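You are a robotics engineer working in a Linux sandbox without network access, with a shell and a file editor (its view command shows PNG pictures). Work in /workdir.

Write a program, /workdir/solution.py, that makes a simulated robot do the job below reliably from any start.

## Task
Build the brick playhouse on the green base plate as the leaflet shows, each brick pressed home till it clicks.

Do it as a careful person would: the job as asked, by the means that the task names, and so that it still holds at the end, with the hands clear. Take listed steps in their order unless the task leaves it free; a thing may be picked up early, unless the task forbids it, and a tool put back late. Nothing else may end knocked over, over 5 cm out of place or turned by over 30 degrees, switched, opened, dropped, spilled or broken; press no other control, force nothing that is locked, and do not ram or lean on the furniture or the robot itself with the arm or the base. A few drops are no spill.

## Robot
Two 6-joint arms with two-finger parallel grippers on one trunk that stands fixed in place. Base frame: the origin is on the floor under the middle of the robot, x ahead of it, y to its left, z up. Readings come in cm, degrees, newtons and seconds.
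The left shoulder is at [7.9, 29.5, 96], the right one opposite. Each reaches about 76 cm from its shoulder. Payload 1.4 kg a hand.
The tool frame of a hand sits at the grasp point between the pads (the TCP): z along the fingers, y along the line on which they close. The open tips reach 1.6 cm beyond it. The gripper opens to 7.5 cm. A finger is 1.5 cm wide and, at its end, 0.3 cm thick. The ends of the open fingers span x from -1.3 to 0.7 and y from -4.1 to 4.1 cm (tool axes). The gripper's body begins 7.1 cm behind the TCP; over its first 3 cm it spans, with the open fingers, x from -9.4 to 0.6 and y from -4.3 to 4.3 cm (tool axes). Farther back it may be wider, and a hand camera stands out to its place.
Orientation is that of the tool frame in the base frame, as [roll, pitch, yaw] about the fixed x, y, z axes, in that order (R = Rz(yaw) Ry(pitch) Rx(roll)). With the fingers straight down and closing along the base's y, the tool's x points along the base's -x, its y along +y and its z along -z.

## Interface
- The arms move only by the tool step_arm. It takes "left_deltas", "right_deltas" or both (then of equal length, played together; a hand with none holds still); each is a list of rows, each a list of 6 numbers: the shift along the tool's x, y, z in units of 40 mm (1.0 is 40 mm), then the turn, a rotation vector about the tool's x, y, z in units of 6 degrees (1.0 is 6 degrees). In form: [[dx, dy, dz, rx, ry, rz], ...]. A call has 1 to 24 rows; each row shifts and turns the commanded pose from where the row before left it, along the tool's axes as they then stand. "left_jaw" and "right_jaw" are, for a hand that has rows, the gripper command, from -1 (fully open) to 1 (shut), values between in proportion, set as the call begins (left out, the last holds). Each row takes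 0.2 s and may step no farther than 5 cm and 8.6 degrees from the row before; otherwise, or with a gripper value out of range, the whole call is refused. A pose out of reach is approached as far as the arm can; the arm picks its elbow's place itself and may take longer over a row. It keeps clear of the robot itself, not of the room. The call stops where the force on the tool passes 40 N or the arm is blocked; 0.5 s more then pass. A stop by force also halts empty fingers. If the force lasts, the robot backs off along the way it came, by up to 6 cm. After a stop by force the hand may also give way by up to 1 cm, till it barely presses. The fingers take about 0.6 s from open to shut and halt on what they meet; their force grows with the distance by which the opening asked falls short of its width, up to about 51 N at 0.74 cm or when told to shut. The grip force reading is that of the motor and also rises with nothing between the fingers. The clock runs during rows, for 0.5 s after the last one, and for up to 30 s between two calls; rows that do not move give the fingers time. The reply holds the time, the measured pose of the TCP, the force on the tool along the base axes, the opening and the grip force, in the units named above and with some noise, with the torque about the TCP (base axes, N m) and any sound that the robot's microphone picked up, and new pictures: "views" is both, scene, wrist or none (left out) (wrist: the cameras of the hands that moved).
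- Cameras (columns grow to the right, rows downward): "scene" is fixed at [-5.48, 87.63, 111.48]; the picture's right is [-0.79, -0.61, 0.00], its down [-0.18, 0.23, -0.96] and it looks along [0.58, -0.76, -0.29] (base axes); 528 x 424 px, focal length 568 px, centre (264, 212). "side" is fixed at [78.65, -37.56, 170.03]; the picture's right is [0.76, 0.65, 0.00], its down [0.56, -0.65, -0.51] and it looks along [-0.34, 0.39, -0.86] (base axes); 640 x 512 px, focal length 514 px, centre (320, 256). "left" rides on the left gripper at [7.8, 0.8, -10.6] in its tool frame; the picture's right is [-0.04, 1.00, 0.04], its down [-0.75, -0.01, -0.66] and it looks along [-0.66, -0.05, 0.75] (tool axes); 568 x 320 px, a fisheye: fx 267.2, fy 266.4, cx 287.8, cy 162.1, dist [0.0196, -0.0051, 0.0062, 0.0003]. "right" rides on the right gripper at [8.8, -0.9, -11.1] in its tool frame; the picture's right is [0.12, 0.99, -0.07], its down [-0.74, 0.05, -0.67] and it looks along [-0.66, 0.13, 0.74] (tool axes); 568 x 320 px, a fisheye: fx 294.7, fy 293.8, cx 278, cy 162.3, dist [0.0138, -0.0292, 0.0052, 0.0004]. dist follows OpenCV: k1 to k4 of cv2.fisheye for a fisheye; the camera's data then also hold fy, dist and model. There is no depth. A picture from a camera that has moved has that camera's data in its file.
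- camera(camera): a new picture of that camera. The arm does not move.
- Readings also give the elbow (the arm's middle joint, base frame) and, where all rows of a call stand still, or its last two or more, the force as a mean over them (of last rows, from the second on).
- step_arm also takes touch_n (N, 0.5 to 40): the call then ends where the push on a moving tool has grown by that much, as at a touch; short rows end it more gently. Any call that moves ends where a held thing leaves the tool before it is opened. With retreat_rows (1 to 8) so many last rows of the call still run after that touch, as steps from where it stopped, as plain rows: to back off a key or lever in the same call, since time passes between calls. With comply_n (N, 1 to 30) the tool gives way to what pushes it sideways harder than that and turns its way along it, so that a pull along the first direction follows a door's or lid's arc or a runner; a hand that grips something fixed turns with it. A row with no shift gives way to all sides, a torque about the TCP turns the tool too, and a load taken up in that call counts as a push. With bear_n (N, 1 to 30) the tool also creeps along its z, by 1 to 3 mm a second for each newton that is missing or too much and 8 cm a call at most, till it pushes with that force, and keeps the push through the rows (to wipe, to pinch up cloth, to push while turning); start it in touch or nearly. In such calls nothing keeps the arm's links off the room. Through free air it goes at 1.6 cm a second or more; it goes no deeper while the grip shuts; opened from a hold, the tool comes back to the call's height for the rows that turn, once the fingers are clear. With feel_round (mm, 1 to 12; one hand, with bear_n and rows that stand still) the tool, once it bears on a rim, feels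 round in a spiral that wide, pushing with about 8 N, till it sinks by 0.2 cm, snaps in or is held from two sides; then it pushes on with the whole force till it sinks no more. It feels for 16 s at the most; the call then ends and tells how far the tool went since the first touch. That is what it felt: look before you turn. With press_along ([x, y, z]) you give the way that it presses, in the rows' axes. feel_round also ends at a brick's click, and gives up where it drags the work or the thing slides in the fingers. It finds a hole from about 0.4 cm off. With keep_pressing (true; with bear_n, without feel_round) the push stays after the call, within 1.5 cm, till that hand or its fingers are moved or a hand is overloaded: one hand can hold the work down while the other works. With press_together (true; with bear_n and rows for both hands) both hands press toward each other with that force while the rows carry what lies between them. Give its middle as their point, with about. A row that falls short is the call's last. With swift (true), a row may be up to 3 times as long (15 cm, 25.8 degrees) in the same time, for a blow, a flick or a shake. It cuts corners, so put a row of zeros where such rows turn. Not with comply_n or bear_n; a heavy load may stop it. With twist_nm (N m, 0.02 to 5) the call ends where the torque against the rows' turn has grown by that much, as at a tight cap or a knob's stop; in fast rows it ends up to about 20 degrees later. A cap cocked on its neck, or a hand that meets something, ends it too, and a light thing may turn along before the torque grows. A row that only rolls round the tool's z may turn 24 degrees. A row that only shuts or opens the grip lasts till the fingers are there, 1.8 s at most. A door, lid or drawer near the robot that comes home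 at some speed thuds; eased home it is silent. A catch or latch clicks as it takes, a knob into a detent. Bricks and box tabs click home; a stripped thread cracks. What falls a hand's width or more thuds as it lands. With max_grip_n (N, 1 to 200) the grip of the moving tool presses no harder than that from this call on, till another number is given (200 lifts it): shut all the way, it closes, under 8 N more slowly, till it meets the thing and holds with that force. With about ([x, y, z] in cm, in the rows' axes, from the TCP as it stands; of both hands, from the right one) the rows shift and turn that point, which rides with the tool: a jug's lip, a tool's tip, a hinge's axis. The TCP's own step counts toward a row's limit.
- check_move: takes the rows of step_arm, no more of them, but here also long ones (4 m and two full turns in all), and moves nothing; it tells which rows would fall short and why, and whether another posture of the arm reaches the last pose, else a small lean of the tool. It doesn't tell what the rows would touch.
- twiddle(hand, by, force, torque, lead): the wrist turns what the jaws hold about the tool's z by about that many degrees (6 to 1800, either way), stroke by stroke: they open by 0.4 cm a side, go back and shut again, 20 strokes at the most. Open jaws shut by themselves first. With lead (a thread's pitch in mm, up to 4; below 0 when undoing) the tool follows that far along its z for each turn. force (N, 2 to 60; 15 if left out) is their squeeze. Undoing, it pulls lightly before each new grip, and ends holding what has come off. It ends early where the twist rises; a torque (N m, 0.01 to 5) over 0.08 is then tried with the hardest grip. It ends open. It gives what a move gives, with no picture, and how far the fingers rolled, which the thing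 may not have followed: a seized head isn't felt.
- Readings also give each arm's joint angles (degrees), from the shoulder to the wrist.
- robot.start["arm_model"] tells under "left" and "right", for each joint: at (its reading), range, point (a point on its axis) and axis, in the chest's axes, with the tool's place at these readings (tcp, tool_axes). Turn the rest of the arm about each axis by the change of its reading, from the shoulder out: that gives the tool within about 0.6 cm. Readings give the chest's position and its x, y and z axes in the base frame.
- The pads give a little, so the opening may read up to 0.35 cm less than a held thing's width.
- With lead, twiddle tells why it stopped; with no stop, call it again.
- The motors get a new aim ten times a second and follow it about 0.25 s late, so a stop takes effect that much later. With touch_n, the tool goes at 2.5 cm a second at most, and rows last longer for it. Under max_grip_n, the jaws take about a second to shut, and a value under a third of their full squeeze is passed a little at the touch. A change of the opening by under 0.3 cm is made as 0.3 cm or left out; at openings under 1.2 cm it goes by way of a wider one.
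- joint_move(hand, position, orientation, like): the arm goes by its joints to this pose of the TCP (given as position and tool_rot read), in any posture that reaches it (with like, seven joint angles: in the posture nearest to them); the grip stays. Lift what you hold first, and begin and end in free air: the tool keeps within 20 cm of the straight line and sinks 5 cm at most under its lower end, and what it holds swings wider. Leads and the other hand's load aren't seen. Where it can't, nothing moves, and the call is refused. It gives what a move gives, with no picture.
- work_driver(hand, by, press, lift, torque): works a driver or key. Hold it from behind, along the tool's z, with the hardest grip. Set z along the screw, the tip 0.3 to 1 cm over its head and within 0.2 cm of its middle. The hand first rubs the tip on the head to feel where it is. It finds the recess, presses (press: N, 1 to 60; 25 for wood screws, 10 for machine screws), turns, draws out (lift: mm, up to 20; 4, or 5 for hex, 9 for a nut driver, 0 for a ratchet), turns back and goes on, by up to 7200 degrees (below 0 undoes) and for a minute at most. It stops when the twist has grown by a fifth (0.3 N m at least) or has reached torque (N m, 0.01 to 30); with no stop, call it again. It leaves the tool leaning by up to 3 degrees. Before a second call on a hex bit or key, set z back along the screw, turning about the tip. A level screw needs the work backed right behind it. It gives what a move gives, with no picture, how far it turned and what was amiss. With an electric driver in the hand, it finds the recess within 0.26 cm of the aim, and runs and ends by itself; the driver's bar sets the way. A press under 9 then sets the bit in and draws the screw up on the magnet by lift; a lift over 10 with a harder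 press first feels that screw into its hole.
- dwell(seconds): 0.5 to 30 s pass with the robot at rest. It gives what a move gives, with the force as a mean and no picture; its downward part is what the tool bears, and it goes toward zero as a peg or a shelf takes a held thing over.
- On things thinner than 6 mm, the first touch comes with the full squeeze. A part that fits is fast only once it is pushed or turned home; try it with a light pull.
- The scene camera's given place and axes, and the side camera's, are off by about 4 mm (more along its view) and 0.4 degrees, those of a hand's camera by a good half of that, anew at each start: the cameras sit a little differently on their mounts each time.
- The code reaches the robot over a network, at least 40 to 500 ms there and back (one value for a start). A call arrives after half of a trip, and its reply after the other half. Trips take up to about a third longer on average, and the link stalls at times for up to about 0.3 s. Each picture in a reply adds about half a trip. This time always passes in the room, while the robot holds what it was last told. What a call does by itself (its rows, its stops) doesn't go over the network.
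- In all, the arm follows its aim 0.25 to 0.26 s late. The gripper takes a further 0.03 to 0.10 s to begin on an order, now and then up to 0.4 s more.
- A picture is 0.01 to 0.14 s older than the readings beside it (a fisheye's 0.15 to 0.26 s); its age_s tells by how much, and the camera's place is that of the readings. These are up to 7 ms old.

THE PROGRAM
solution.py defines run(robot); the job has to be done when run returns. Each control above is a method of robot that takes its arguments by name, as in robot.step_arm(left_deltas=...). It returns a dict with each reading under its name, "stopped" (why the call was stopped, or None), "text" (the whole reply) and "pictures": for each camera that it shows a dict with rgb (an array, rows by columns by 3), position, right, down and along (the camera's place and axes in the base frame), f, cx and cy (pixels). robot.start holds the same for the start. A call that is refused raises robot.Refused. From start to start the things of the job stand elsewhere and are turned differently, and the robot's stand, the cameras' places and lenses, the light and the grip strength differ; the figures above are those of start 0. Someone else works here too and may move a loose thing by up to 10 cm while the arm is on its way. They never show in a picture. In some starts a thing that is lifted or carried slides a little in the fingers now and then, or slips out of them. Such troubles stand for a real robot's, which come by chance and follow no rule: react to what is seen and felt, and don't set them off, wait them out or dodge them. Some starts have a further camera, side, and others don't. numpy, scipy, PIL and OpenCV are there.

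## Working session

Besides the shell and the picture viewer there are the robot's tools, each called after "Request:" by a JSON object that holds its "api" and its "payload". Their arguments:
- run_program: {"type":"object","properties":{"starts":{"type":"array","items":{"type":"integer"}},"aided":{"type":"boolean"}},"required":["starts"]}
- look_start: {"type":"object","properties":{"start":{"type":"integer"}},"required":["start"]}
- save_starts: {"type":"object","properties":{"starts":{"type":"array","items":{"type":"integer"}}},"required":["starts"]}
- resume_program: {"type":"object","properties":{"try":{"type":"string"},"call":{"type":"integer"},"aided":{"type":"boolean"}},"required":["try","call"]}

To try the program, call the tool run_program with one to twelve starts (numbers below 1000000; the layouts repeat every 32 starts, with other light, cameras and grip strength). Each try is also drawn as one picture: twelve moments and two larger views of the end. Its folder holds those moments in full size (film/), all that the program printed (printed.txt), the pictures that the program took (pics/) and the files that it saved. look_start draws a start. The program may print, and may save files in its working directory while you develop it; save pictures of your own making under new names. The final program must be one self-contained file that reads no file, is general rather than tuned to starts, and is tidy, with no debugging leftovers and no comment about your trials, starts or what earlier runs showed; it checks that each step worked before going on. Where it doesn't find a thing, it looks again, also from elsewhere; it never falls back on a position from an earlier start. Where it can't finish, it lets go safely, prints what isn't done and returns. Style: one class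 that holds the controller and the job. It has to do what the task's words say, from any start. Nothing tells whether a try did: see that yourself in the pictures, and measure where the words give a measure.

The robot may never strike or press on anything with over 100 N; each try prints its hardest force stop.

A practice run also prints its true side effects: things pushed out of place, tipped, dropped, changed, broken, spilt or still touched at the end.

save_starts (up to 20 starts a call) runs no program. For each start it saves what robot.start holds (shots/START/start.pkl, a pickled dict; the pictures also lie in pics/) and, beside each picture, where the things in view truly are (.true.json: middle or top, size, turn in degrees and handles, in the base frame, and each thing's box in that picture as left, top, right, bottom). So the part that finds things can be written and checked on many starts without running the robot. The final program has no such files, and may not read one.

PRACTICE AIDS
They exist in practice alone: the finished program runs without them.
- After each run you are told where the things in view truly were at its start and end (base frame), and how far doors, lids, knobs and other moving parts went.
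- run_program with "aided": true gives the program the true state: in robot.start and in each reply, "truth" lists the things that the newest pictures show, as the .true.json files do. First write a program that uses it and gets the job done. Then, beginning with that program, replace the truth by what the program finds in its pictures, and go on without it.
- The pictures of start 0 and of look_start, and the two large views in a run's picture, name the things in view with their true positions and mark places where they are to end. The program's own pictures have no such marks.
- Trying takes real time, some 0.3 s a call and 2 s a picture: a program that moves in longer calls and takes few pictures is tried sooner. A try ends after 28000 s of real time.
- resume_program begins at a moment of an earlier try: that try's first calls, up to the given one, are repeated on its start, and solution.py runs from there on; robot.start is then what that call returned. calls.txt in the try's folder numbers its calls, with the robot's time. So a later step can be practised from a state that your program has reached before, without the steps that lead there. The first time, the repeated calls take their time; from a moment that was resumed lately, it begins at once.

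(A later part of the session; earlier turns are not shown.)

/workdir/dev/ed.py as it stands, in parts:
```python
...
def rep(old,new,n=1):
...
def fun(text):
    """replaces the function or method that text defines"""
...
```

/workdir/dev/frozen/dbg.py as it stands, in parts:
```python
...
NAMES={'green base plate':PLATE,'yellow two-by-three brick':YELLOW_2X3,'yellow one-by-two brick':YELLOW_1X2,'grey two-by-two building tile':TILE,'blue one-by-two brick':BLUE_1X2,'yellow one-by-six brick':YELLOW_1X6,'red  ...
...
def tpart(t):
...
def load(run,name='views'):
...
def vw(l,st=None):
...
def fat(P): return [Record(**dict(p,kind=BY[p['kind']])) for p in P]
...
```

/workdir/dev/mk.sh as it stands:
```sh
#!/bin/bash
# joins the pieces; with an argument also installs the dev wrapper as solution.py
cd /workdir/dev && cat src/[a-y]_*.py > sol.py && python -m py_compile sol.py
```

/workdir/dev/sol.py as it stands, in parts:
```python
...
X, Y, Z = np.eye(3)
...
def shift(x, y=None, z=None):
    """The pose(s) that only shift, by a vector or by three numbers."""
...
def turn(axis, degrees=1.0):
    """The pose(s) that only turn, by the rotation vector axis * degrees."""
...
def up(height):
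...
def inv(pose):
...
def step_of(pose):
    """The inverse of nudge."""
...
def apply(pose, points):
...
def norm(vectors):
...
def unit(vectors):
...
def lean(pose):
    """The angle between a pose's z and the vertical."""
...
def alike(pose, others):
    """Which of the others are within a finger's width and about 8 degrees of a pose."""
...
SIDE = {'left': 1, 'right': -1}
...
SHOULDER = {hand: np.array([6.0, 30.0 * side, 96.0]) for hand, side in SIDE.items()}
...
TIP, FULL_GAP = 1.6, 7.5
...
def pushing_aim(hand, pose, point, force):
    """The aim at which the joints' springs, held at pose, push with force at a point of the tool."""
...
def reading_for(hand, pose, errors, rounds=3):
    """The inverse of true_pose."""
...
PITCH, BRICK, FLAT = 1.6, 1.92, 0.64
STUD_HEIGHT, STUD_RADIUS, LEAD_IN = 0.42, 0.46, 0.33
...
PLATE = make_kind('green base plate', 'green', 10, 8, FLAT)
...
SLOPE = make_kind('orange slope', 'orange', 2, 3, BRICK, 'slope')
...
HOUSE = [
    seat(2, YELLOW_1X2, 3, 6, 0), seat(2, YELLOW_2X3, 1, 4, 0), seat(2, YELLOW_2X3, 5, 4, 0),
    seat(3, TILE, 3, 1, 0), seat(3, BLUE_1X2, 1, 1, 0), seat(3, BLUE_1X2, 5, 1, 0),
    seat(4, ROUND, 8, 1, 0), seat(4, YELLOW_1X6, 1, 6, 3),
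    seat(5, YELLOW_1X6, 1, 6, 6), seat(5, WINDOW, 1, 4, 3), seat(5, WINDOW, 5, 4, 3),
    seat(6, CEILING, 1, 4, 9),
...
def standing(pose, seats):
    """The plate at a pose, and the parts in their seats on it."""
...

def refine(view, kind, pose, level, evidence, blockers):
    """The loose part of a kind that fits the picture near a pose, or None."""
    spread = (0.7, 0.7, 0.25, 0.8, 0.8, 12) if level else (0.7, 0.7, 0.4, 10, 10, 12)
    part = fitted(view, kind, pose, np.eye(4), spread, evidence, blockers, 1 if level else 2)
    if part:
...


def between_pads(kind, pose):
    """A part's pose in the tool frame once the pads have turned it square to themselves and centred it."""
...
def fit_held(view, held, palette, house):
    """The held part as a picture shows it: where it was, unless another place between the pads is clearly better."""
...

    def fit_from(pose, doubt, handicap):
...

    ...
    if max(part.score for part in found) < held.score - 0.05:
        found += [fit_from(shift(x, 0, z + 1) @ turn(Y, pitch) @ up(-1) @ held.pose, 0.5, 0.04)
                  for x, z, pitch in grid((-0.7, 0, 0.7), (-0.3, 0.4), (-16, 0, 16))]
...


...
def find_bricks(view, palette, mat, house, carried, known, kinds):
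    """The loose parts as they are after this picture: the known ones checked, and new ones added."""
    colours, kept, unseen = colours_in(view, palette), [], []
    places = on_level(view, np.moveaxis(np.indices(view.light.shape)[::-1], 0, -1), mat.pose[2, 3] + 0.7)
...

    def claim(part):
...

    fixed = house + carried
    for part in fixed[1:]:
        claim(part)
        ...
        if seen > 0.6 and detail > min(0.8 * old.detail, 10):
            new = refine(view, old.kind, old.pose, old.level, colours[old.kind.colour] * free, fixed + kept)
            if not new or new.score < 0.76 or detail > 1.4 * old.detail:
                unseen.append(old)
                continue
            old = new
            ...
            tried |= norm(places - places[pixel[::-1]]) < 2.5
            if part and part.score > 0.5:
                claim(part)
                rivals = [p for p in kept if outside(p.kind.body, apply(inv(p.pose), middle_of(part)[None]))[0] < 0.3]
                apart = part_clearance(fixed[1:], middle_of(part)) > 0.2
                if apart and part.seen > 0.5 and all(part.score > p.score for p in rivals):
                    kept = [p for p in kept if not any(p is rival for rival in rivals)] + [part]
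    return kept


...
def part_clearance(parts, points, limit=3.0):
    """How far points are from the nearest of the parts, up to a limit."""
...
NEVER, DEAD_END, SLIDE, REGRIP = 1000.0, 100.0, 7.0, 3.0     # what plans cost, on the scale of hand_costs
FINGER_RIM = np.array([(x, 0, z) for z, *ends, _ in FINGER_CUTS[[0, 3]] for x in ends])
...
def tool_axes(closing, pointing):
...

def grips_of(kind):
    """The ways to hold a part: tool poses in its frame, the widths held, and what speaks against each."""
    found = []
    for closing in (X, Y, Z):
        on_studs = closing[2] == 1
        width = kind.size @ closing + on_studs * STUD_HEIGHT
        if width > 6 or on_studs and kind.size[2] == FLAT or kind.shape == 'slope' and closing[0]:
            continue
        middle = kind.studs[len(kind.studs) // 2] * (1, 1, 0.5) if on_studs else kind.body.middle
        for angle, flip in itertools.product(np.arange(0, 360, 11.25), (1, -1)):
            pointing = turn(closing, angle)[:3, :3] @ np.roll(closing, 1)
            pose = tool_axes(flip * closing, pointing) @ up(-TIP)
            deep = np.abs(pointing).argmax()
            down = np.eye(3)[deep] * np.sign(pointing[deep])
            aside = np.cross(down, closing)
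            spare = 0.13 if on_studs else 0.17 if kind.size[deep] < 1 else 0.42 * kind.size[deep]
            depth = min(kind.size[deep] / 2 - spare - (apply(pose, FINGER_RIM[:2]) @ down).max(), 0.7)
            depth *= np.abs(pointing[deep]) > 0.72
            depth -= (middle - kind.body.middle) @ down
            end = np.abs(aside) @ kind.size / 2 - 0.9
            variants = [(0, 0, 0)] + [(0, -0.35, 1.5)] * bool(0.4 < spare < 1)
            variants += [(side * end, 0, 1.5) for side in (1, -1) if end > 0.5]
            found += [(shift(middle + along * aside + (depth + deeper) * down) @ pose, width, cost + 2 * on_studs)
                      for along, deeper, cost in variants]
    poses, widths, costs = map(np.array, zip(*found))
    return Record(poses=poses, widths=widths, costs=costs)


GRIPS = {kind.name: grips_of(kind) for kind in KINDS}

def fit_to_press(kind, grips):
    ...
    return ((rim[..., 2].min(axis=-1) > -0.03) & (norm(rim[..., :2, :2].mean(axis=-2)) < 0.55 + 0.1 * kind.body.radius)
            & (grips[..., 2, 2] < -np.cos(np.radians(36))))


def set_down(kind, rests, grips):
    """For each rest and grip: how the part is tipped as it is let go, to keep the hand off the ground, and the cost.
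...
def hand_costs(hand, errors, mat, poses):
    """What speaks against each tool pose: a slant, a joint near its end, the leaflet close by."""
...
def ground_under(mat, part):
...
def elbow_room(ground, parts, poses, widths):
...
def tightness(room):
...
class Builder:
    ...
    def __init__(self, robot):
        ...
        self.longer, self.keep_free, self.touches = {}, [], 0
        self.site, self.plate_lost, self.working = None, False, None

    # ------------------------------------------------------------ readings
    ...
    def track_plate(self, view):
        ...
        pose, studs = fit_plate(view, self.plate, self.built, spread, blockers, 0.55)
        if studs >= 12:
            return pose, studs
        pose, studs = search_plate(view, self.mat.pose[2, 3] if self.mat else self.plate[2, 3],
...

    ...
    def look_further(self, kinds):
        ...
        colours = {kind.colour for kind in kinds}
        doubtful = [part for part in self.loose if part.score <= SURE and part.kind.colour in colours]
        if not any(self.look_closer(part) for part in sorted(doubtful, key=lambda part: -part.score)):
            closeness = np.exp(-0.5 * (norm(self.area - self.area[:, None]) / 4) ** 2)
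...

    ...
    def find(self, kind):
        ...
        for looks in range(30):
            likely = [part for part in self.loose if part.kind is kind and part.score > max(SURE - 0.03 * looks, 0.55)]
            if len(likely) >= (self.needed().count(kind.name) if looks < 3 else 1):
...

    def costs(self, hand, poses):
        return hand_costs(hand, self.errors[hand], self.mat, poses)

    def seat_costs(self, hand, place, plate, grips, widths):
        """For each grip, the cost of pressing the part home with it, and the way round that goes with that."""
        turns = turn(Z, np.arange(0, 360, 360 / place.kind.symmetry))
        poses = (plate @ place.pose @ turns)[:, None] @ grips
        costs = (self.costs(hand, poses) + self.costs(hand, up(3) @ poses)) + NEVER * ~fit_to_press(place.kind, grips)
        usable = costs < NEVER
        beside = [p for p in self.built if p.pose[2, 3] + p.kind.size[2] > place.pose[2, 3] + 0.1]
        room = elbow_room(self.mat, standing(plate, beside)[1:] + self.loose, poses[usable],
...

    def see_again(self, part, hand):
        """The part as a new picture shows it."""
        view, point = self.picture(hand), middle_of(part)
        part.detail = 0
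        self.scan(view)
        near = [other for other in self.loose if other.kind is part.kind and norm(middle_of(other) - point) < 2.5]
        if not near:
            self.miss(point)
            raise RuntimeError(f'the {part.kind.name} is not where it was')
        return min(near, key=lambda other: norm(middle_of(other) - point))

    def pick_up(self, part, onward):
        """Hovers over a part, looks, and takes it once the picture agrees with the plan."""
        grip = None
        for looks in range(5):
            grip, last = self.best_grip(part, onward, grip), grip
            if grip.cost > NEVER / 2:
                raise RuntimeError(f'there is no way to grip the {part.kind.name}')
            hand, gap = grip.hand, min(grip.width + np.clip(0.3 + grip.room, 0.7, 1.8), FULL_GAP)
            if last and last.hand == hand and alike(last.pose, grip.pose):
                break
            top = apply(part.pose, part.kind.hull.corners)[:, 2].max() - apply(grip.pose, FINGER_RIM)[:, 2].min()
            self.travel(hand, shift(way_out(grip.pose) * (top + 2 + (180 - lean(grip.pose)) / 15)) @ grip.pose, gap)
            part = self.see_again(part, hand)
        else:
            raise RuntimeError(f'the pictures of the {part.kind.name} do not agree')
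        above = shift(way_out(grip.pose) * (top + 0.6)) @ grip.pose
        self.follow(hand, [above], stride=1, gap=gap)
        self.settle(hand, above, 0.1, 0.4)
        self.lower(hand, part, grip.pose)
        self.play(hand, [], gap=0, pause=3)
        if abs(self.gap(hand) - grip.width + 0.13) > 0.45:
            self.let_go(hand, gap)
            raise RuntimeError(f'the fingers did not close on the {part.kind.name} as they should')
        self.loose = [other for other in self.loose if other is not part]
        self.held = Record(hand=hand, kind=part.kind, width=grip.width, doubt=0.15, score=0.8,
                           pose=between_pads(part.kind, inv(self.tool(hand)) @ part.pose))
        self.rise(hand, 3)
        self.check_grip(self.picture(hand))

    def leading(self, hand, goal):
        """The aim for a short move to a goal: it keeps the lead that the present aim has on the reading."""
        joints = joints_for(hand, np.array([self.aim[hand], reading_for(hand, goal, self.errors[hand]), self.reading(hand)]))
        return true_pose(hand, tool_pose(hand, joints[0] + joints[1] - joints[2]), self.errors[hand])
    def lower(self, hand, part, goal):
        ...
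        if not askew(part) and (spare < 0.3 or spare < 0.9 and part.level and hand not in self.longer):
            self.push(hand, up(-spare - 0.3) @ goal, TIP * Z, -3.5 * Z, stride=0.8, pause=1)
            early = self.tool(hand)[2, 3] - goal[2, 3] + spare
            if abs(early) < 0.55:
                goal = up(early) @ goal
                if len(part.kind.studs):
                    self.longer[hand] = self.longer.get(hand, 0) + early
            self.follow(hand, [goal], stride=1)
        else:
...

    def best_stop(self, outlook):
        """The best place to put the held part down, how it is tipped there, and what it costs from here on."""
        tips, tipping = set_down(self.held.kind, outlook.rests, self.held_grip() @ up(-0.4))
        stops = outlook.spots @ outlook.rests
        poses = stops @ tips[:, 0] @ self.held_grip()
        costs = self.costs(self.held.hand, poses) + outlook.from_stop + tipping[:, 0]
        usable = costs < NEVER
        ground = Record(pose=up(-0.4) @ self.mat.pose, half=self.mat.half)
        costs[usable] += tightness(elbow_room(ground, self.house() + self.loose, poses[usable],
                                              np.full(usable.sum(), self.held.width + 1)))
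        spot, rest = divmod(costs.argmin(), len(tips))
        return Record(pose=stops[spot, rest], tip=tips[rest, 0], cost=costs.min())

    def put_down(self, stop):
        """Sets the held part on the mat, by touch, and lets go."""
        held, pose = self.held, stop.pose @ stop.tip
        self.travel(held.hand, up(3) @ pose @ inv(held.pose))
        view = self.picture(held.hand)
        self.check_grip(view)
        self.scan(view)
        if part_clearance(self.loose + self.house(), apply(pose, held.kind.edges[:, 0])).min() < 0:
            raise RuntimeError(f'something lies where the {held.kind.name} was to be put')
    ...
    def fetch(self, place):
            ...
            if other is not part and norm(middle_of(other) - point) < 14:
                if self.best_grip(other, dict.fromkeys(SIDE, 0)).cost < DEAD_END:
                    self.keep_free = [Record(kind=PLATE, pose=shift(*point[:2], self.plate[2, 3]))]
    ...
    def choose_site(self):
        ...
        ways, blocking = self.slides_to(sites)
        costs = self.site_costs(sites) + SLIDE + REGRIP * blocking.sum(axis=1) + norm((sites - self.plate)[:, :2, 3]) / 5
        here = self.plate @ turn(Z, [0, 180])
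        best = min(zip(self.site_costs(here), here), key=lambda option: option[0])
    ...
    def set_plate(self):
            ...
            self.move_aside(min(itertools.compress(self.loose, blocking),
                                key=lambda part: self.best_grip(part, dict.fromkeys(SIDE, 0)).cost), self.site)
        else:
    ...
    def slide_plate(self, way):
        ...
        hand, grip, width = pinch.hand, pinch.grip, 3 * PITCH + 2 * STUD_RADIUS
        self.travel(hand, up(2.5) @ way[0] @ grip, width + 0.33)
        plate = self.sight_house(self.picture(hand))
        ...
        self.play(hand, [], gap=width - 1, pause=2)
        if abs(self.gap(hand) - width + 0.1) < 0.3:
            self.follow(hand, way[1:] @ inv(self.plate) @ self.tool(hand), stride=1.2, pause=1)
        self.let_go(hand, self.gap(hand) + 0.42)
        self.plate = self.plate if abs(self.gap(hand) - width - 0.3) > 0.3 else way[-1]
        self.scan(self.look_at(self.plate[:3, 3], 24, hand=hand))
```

View /workdir/v/a.png

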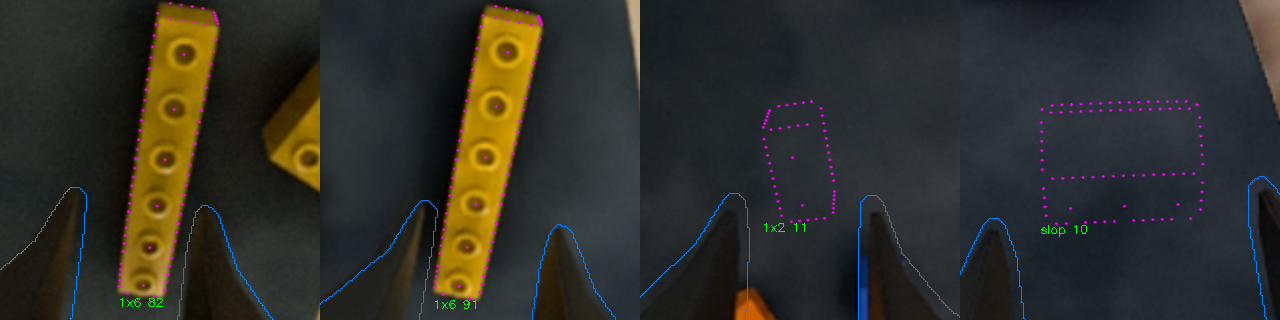

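```bash
cd /workdir/dev; cat > theld.py <<'E'
from dbg import *
import collections
S=collections.defaultdict(list)
for d in sorted(glob.glob('/workdir/runs/'+sys.argv[1])):
    r=d.split('/')[-1]; L=load(r); prev=None
    for l in L:
        st=l['before']; h=st['held']; first=h and not prev; prev=h
        if not first or h['hand']!=l['hand']: continue
        held=fat([h])[0]; v=vw(l); H=standing(l['plate'],HOUSE[:st['built']])
        calls=[]; f0=sol.fitted
        def spy(*a):
            p=f0(*a); calls.append(p); return p
        sol.fitted=spy; f=fit_held(v,held,st['palette'][l['hand']],H); sol.fitted=f0
        mv=lambda P:step_of(inv(shift(middle_of(held)))@P@inv(held.pose)@shift(middle_of(held)))[[0,2,4]]
        m=mv(f.pose); S[held.kind.name].append([f.score,*m])
        if f.score<.66 or norm(m[:2])>.35 or abs(m[2])>2: print(r,l['i'],held.kind.name[-9:],'w',held.width,'sl %d'%(180-lean(held.pose)),'first %.2f'%(calls[0].score if calls[0] else 0),calls[0] and calls[0].terms,'best %.2f'%f.score,m)
for k,a in S.items(): a=np.array(a); print(k,len(a),np.percentile(a[:,0],[0,25,75]),np.median(a[:,1:],axis=0),np.percentile(np.abs(a[:,1:]),80,axis=0))
E
python theld.py '02[12]*'
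```

```text
021_start12 124 nge slope w 4.800000000000001 sl 0 first 0.75 [0.65 0.99 0.   0.58] best 0.77 [-0.12  0.14  2.26]
021_start12 142 2x2 brick w 3.2 sl 11 first 0.62 [0.59 0.47 0.   0.67] best 0.62 [-0.1   0.08 -0.19]
021_start14 43 grey tile w 3.2 sl 11 first 0.62 [0.52 0.78 0.   0.6 ] best 0.62 [-0.06  0.25  1.17]
021_start5 18 1x2 brick w 1.6 sl 0 first 0.54 [0.59 0.6  0.   0.25] best 0.56 [-0.1   0.22 -2.12]
022_start17 33 te window w 1.6 sl 33 first 0.67 [0.62 0.84 0.1  0.6 ] best 0.69 [ 0.3   0.52 15.68]
022_start19 22 1x2 brick w 1.6 sl 0 first 0.65 [0.56 0.93 0.   0.44] best 0.65 [0.04 0.07 0.26]
022_start19 83 1x6 brick w 2.34 sl 90 first 0.48 [0.37 0.82 0.08 0.6 ] best 0.56 [ 0.64 -1.13  2.75]
022_start19 86 1x6 brick w 1.6 sl 44 first 0.47 [0.57 0.42 0.07 0.43] best 0.51 [-0.87  0.58  0.73]
022_start19 110 te window w 3.2 sl 44 first 0.58 [0.65 0.99 0.14 0.12] best 0.60 [ 0.62  0.03 16.79]
022_start21 40 grey tile w 3.2 sl 0 first 0.63 [0.61 0.53 0.   0.6 ] best 0.63 [ 0.05  0.1  -1.18]
022_start21 43 grey tile w 3.2 sl 0 first 0.61 [0.65 0.32 0.   0.6 ] best 0.61 [-0.01  0.12  0.14]
022_start21 46 grey tile w 3.2 sl 0 first 0.52 [0.58 0.08 0.   0.6 ] best 0.52 [0.13 0.06 0.14]
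022_start21 49 grey tile w 3.2 sl 0 first 0.48 [0.52 0.11 0.   0.6 ] best 0.48 [-0.09  0.05  0.11]
022_start21 52 grey tile w 3.2 sl 0 first 0.61 [0.64 0.35 0.   0.6 ] best 0.61 [-0.02  0.15  0.34]
022_start21 55 grey tile w 3.2 sl 0 first 0.52 [0.54 0.2  0.   0.6 ] best 0.52 [0.11 0.06 0.17]
022_start21 58 grey tile w 3.2 sl 0 first 0.62 [0.64 0.4  0.   0.6 ] best 0.62 [-0.04  0.17  0.33]
022_start21 61 grey tile w 3.2 sl 0 first 0.47 [0.52 0.04 0.   0.6 ] best 0.47 [-0.01  0.12  0.04]
022_start21 64 grey tile w 3.2 sl 0 first 0.49 [0.51 0.2  0.   0.6 ] best 0.49 [-0.08 -0.04  0.65]
022_start21 67 grey tile w 3.2 sl 0 first 0.49 [0.51 0.14 0.   0.6 ] best 0.49 [-0.01  0.11  0.26]
022_start21 70 grey tile w 3.2 sl 0 first 0.55 [0.62 0.15 0.   0.6 ] best 0.55 [-0.01  0.17  0.83]
022_start21 73 grey tile w 3.2 sl 0 first 0.50 [0.51 0.18 0.   0.6 ] best 0.50 [0.09 0.07 0.  ]
022_start21 79 grey tile w 3.2 sl 0 first 0.54 [0.56 0.24 0.   0.6 ] best 0.54 [-0.    0.08  0.17]
022_start21 82 grey tile w 3.2 sl 0 first 0.58 [0.62 0.27 0.   0.6 ] best 0.58 [-0.02  0.09  0.12]
022_start21 187 2x2 brick w 3.2 sl 0 first 0.65 [0.57 0.5  0.   0.83] best 0.65 [-0.04  0.15 -0.51]
022_start23 47 1x2 brick w 1.6 sl 0 first 0.57 [0.56 0.57 0.03 0.48] best 0.57 [-0.13  0.06 -0.36]
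022_start23 75 1x2 brick w 1.6 sl 0 first 0.65 [0.58 0.98 0.   0.35] best 0.65 [-0.21  0.01 -0.45]
022_start23 80 1x2 brick w 1.6 sl 11 first 0.64 [0.58 0.9  0.   0.37] best 0.64 [-0.14  0.03 -0.12]
022_start23 83 1x2 brick w 1.6 sl 0 first 0.63 [0.55 0.85 0.   0.47] best 0.63 [-0.22  0.02 -0.61]
022_start23 104 1x6 brick w 1.6 sl 33 first 0.50 [0.51 0.85 0.05 0.09] best 0.73 [-0.75  0.61  0.1 ]
022_start3 45 grey tile w 3.2 sl 0 first 0.58 [0.58 0.4  0.   0.6 ] best 0.59 [-0.37  0.27 -2.01]
022_start6 23 1x6 brick w 1.6 sl 135 first 0.47 [0.39 0.45 0.02 0.6 ] best 0.50 [-0.03 -0.1  -4.15]
022_start6 90 1x6 brick w 1.6 sl 0 first 0.51 [0.39 0.77 0.15 0.6 ] best 0.68 [-1.65  0.15 -1.31]
022_start6 95 1x6 brick w 1.6 sl 0 first 0.71 [0.69 0.71 0.06 0.65] best 0.72 [-0.64  0.22 -0.75]
022_start6 107 1x6 brick w 2.34 sl 90 first 0.47 [0.22 0.95 0.06 0.6 ] best 0.51 [ 0.2  -2.46 21.91]
022_start6 117 1x6 brick w 2.34 sl 90 first 0.48 [0.33 0.63 0.   0.6 ] best 0.48 [0.13 0.24 0.43]
yellow 1x2 brick 10 [0.56 0.65 0.77] [-0.05  0.07 -0.18] [0.15 0.16 0.66]
yellow 2x3 brick 23 [0.69 0.77 0.82] [-0.05  0.04 -0.13] [0.12 0.1  0.24]
grey tile 22 [0.47 0.52 0.65] [-0.01  0.1   0.11] [0.09 0.14 0.59]
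blue 1x2 brick 19 [0.63 0.69 0.74] [-0.05  0.03 -0.2 ] [0.13 0.11 0.45]
red round brick 8 [0.7  0.73 0.78] [-0.03  0.1  -0.53] [0.09 0.1  0.64]
yellow 1x6 brick 19 [0.48 0.62 0.77] [-0.03  0.08 -0.15] [0.64 0.38 0.98]
white window 15 [0.6  0.73 0.82] [-0.04  0.06 -0.05] [0.13 0.11 0.64]
white 3x6 plate 4 [0.81 0.82 0.89] [-0.07 -0.03 -0.22] [0.11 0.07 0.32]
orange slope 15 [0.74 0.76 0.8 ] [-0.05  0.06 -0.15] [0.12 0.13 0.54]
dark grey 2x2 brick 4 [0.62 0.64 0.67] [ 0.01  0.05 -0.23] [0.11 0.11 0.36]
```

```bash
cd /workdir/dev; python - <<'E'
from ed import *
# --- vision
rep("fit_from(shift(x, 0, z + 1) @ turn(Y, pitch) @ up(-1) @ held.pose, 0.5, 0.04)","fit_from(shift(x, 0, z + 1) @ turn(Y, pitch) @ up(-1) @ held.pose, 0.5, 0.11)")
rep('''            new = refine(view, old.kind, old.pose, old.level, colours[old.kind.colour] * free, fixed + kept)
            if not new or new.score < 0.76 or detail > 1.4 * old.detail:
                unseen.append(old)
                continue''','''            new = refine(view, old.kind, old.pose, old.level, colours[old.kind.colour] * free, fixed + kept, 2)
            if not new or new.score < (0.76 if detail < 1.4 * old.detail else 0.86):
                unsure.append(new)
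                continue''')
rep("colours, kept, unseen = ","colours, kept, unsure = ")
rep('''            if part and part.score > 0.5:
                claim(part)
                rivals = [p for p in kept if outside(p.kind.body, apply(inv(p.pose), middle_of(part)[None]))[0] < 0.3]
                apart = part_clearance(fixed[1:], middle_of(part)) > 0.2
                if apart and part.seen > 0.5 and all(part.score > p.score for p in rivals):
                    kept = [p for p in kept if not any(p is rival for rival in rivals)] + [part]
    return kept''','''            admit(part, 0.5)
    for part in unsure:
        admit(part, 0.62)
    return kept''')
rep('''    fixed = house + carried
''','''    def admit(part, least):
        if part and part.score > least:
            claim(part)
            rivals = [other for other in kept if part_clearance([other], middle_of(part)) < 0.3]
            apart = part_clearance(fixed[1:], middle_of(part)) > 0.2
            if apart and part.seen > 0.5 and all(part.score > rival.score for rival in rivals):
                kept[:] = [other for other in kept if not any(other is rival for rival in rivals)] + [part]

    fixed = house + carried
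''')
rep("def refine(view, kind, pose, level, evidence, blockers):","def refine(view, kind, pose, level, evidence, blockers, rounds=1):")
rep("blockers, 1 if level else 2)","blockers, rounds if level else 2)")
rep("        if studs >= 12:\n","        if studs >= (6 if self.built else 12):\n")
rep('''        doubtful = [part for part in self.loose if part.score <= SURE and part.kind.colour in colours]
''','''        doubtful = [part for part in self.loose if part.kind.colour in colours and not any(
            part is other for other in self.sure(part.kind))]
''')
fun('''
    def sure(self, kind, least=SURE):
        """The loose bricks of a kind that fit their pictures best, as many as are needed at the most."""
        parts = [part for part in self.loose if part.kind is kind and part.score > least]
        return sorted(parts, key=lambda part: -part.score)[:self.needed().count(kind.name)]
''')
rep("likely = [part for part in self.loose if part.kind is kind and part.score > max(SURE - 0.03 * looks, 0.55)]","likely = self.sure(kind, max(SURE - 0.03 * looks, 0.55))")
# --- grips
fun('''
def grips_of(kind):
    """The ways to hold a part: tool poses in its frame, the widths held, and what speaks against each."""
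    found = []
    for closing in (X, Y, Z):
        on_studs, by_lip = closing[2] == 1, closing[0] == 1 and kind.shape == 'slope'
        size = kind.size * (1, 1, FLAT / BRICK if by_lip else 1)
        width = size @ closing + on_studs * STUD_HEIGHT
        if width > 6 or on_studs and size[2] == FLAT:
            continue
        middle = kind.studs[len(kind.studs) // 2] * (1, 1, 0.5) if on_studs else size * Z / 2
        for angle, flip in itertools.product(np.arange(0, 360, 11.25), (1, -1)):
            pointing = turn(closing, angle)[:3, :3] @ np.roll(closing, 1)
            pose = tool_axes(flip * closing, pointing) @ up(-TIP)
            deep = (np.abs(pointing) - 0.001 * size).argmax()
            down = np.eye(3)[deep] * np.sign(pointing[deep])
            aside = np.cross(down, closing)
            spare = 0.13 if on_studs else 0.17 if size[deep] < 1 else 0.42 * size[deep]
            depth = min(size[deep] / 2 - spare - (apply(pose, FINGER_RIM[:2]) @ down).max(), 0.7)
            depth *= np.abs(pointing[deep]) > 0.72 or size[deep] < 1
            depth -= (middle - size * Z / 2) @ down
            end = np.abs(aside) @ size / 2 - 0.9
            variants = [(0, 0, 0)] + [(0, -0.35, 1.5)] * bool(0.4 < spare < 1)
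            variants += [(side * end, 0, 1.5) for side in (1, -1) if end > 0.5]
            found += [(shift(middle + along * aside + (depth + deeper) * down) @ pose, width,
                       cost + 3 * (on_studs or by_lip)) for along, deeper, cost in variants]
    poses, widths, costs = map(np.array, zip(*found))
    return Record(poses=poses, widths=widths, costs=costs)
''')
rep("            & (grips[..., 2, 2] < -np.cos(np.radians(36))))","            & (lean(grips) > 144) & ((kind is not SLOPE) | (np.abs(grips[..., 1, 1]) > 0.9)))")
fun('''
    def costs(self, hand, poses):
        """What speaks against each pose of a hand; also, that something has gone wrong there before."""
        failures = sum(alike(attempt.pose, poses) for attempt in self.failed if attempt.hand == hand)
        return hand_costs(hand, self.errors[hand], self.mat, poses) + REGRIP * failures
''')
rep('''        usable = costs < NEVER
        beside =''','''        costs += ((180 - lean(grips)) / 24) ** 4
        usable = costs < NEVER
        beside =''')
fun('''
    def best_grip(self, part, onward=None, last=None):
        """The best way to pick a part up, given what each grip costs from there on; last is kept if nearly as good.

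        Where no grip is in reach, the fingers may come at a skew and turn the part as they close.
        """
        grips, options = GRIPS[part.kind.name], []
        others = [other for other in self.house() + self.loose if other is not part]
        tips = apply(part.pose @ grips.poses, TIP * Z[None])[:, 0]
        for skew, hand in itertools.product((0, 20, -20, 40, -40), SIDE):
            if len(options) > 1 and min(option.cost for option in options) < DEAD_END / 3 + (skew / 8) ** 2:
                break
            poses = shift(tips) @ turn(Z, skew) @ shift(-tips) @ part.pose @ grips.poses
            spans = (grips.widths + 2 * abs(np.sin(np.radians(skew)))) / np.cos(np.radians(skew))
            costs = np.maximum(self.costs(hand, poses), self.costs(hand, up(3) @ poses)) + grips.costs + (skew / 8) ** 2
            costs += onward[hand] if onward else 0
            room, usable = np.zeros(len(costs)), costs < NEVER
            room[usable] = elbow_room(ground_under(self.mat, part), others, poses[usable], spans[usable])
            costs += tightness(room) - (alike(last.pose, poses) if last and last.hand == hand else 0)
            index = costs.argmin()
            options.append(Record(hand=hand, cost=costs[index], width=grips.widths[index], span=spans[index],
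                                  room=room[index], pose=poses[index] @ up(-self.longer.get(hand, 0))))
        return min(options, key=lambda option: option.cost)
''')
rep(", dict.fromkeys(SIDE, 0)).cost < DEAD_END",").cost < DEAD_END")
rep("self.best_grip(part, dict.fromkeys(SIDE, 0)).cost","self.best_grip(part).cost")
# --- hands
fun('''
    def see_again(self, part, hand):
        """The part as a new picture shows it."""
        view, point = self.picture(hand), middle_of(part)
        part.detail = 0
        self.scan(view)
        self.loose = [other for other in self.loose if other is not part]
        near = [other for other in self.loose if other.kind is part.kind and norm(middle_of(other) - point) < 3]
        if not near:
            self.miss(point)
            raise RuntimeError(f'the {part.kind.name} is not where it was')
        return min(near, key=lambda other: norm(middle_of(other) - point))

    def hover(self, hand, pose, part, gap):
        """Goes to a pose over a part, or as far back from it as the hand's camera needs to show all of the part."""
        poses = shift(np.outer(np.arange(9), unit(pose[:3, 0] * (1, 1, 0)) + 0.2 * Z)) @ pose
        corners = apply(inv(poses @ self.mount[hand]) @ part.pose, part.kind.hull.corners)
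        cut_off = np.maximum((-corners[..., 1] / corners[..., 2]).max(axis=1) - 0.48, 0)
        room = self.clearance(apply(poses, hand_points(round(gap), 2))).min(axis=1)
        barred = (self.costs(hand, poses) >= NEVER) | (room < min(room[0], 1.2))
        self.travel(hand, poses[(cut_off + barred.cumsum()).argmin()], gap)
''')
fun('''
    def pick_up(self, part, onward):
        """Hovers over a part, looks, and takes it once the picture agrees with the plan."""
        grip = None
        for looks in range(5):
            grip, last = self.best_grip(part, onward, grip), grip
            if grip.cost > NEVER / 2:
                raise RuntimeError(f'there is no way to grip the {part.kind.name}')
            hand, gap = grip.hand, min(grip.span + np.clip(0.3 + grip.room, 0.7, 1.8), FULL_GAP)
            top = apply(part.pose, part.kind.hull.corners)[:, 2].max() - apply(grip.pose, FINGER_RIM)[:, 2].min()
            over, above = (shift(way_out(grip.pose) * (top + more)) @ grip.pose for more in (2.2, 0.6))
            self.attempt = grip
            if last and last.hand == hand and alike(last.pose, grip.pose):
                break
            self.hover(hand, over, part, gap)
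            part = self.see_again(part, hand)
        else:
            raise RuntimeError(f'the pictures of the {part.kind.name} do not agree')
        self.follow(hand, [over, above], stride=1.2, gap=gap)
        self.settle(hand, above, 0.1, 0.4)
        self.lower(hand, part, grip.pose)
        self.play(hand, [], gap=0, pause=3)
        if not grip.width - 0.58 < self.gap(hand) < grip.span + 0.3:
            self.let_go(hand, gap)
            raise RuntimeError(f'the fingers did not close on the {part.kind.name} as they should')
        self.loose = [other for other in self.loose if other is not part]
        self.held = Record(hand=hand, kind=part.kind, width=grip.width, doubt=0.15, score=0.8,
                           square=grip.span == grip.width and self.gap(hand) < grip.width,
                           pose=between_pads(part.kind, inv(self.tool(hand)) @ part.pose))
        self.rise(hand, 3)
        self.check_grip(self.picture(hand))
''')
rep('''                goal = up(early) @ goal
                if len(part.kind.studs):
                    self.longer[hand] = self.longer.get(hand, 0) + early
''','''                goal = up(early) @ goal
                self.longer[hand] = self.longer.get(hand, 0) + early
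''')
rep("            if abs(early) < 0.55:","            if -0.9 < early < 0.55:")
rep("up(-spare - 0.3) @ goal, TIP","up(-spare - 0.4) @ goal, TIP")
fun('''
    def best_stop(self, outlook):
        """The best place to put the held part down, how it is tipped there, and what it costs from here on."""
        tips, tipping = set_down(self.held.kind, outlook.rests, self.held_grip() @ up(-0.4))
        stops = outlook.spots @ outlook.rests
        poses = stops @ tips[:, 0] @ self.held_grip()
        costs = self.costs(self.held.hand, poses) + tipping[:, 0]
        usable = costs < NEVER
        ground = Record(pose=up(-0.4) @ self.mat.pose, half=self.mat.half)
        costs[usable] += tightness(elbow_room(ground, self.house() + self.loose, poses[usable],
                                              np.full(usable.sum(), self.held.width + 1)))
        # The outlook leaves out what stands round a stop, so the best ones are looked at one by one.
        hoped, best = costs + outlook.from_stop, None
        for spot, rest in zip(*np.unravel_index(np.argsort(hoped, axis=None)[:60], hoped.shape)):
            if best and hoped[spot, rest] > best.cost - 0.3:
                break
            part = Record(kind=self.held.kind, pose=stops[spot, rest], tip=tips[rest, 0])
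            part.cost = costs[spot, rest] + REGRIP + min(self.best_grip(part, outlook.onward).cost, DEAD_END)
            best = part if not best or part.cost < best.cost else best
        return best
''')
fun('''
    def push(self, hand, poses, point, forces, **options):
        """Has the tool, held at about each true pose, push with each force in turn at a point of its own."""
        readings = reading_for(hand, poses, self.errors[hand]).reshape(-1, 4, 4)
        return self.play(hand, [pushing_aim(hand, reading, point, force)
                                for reading in readings for force in np.atleast_2d(forces)], **options)
''')
# --- plate
rep("REGRIP * blocking.sum(axis=1) + norm((sites - self.plate)[:, :2, 3]) / 5","norm((sites - self.plate)[:, :2, 3]) / 5\n        costs += blocking @ [REGRIP + self.best_grip(part).cost for part in self.loose]")
rep('''        if abs(self.gap(hand) - width + 0.1) < 0.3:
            self.follow(hand, way[1:] @ inv(self.plate) @ self.tool(hand), stride=1.2, pause=1)
        self.let_go(hand, self.gap(hand) + 0.42)
        self.plate = self.plate if abs(self.gap(hand) - width - 0.3) > 0.3 else way[-1]
        self.scan(self.look_at(self.plate[:3, 3], 24, hand=hand))''','''        if abs(self.gap(hand) - width + 0.1) < 0.3:
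            self.push(hand, way[1:] @ inv(way[0]) @ self.tool(hand), TIP * Z, -3 * Z, stride=1, pause=1)
        self.follow(hand, [self.tool(hand)])
        self.plate = way[norm((way @ grip - self.tool(hand))[:, :2, 3]).argmin()]
        self.let_go(hand, self.gap(hand) + 0.42)
        self.scan(self.look_at(self.plate[:3, 3], 24, hand=hand))
        if alike(self.plate, way[0]):
            raise RuntimeError('the base plate has not come along')''')
rep("        self.travel(hand, up(2.5) @ way[0] @ grip, width + 0.33)","        self.attempt = Record(hand=hand, pose=way[0] @ grip)\n        self.travel(hand, up(2.5) @ way[0] @ grip, width + 0.33)")
rep("        self.site, self.plate_lost, self.working = None, False, None","        self.site, self.plate_lost, self.working = None, False, None\n        self.attempt, self.failed, self.presses = None, [], 0")
E
sh mk.sh; cat > t1.py <<'E'
from dbg import *
from tsite import world
for n in range(32):
    b,T=world(n); P=[tpart(t) for t in T if t['name'] in NAMES]; pl=[p for p in P if p.kind is PLATE]
    b.mat=Record(pose=shift(pl[0].pose[:3,3]),half=np.array([30,70])); out=[]
    for p in P:
        if p.kind is PLATE or min(norm((middle_of(p)-SHOULDER[h])[:2]) for h in SIDE)<47 and middle_of(p)[0]>28: continue
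        c=[]
        for e in (-2.5,0,2.5):
            for h in SIDE: b.errors[h][1]=e
            c.append(min(b.best_grip(p).cost,99))
        if max(c)>20: out.append('%s %s %s'%(p.kind.name[-9:],middle_of(p)[:2].round(),np.round(c)))
    if out: print(n,*out)
E
python t1.py
```

```text
29 1x6 brick [ 66. -31.] [28. 28. 28.]
```

```bash
cd /workdir; ls dev dev/src; wc -l dev/src/*
```

```text
dev:
__pycache__
cal.pkl
cal1.py
cl
dbg.py
e1.py
ed.py
fing.py
frozen
go.sh
kin.py
lab.py
lab2.py
lab3.py
mk.sh
pv
resume.txt
sheet.py
sol.py
src
t1.py
tbias.py
theld.py
tplan.py
tsite.py
tsurvey.py
vis0.py
wrap.py

dev/src:
__pycache__
a_geom.py
b_parts.py
c_vision.py
d_find.py
e_bricks.py
f_plan.py
g_grips.py
k_moves.py
l_look.py
m_plan.py
n_hands.py
o_build.py
p_site.py
      0 dev/src/__pycache__
    192 dev/src/a_geom.py
    146 dev/src/b_parts.py
    206 dev/src/c_vision.py
    110 dev/src/d_find.py
    210 dev/src/e_bricks.py
     66 dev/src/f_plan.py
    126 dev/src/g_grips.py
    128 dev/src/k_moves.py
    156 dev/src/l_look.py
     83 dev/src/m_plan.py
    141 dev/src/n_hands.py
    183 dev/src/o_build.py
     99 dev/src/p_site.py
   1846 totalwc: dev/src/__pycache__: Is a directory
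```

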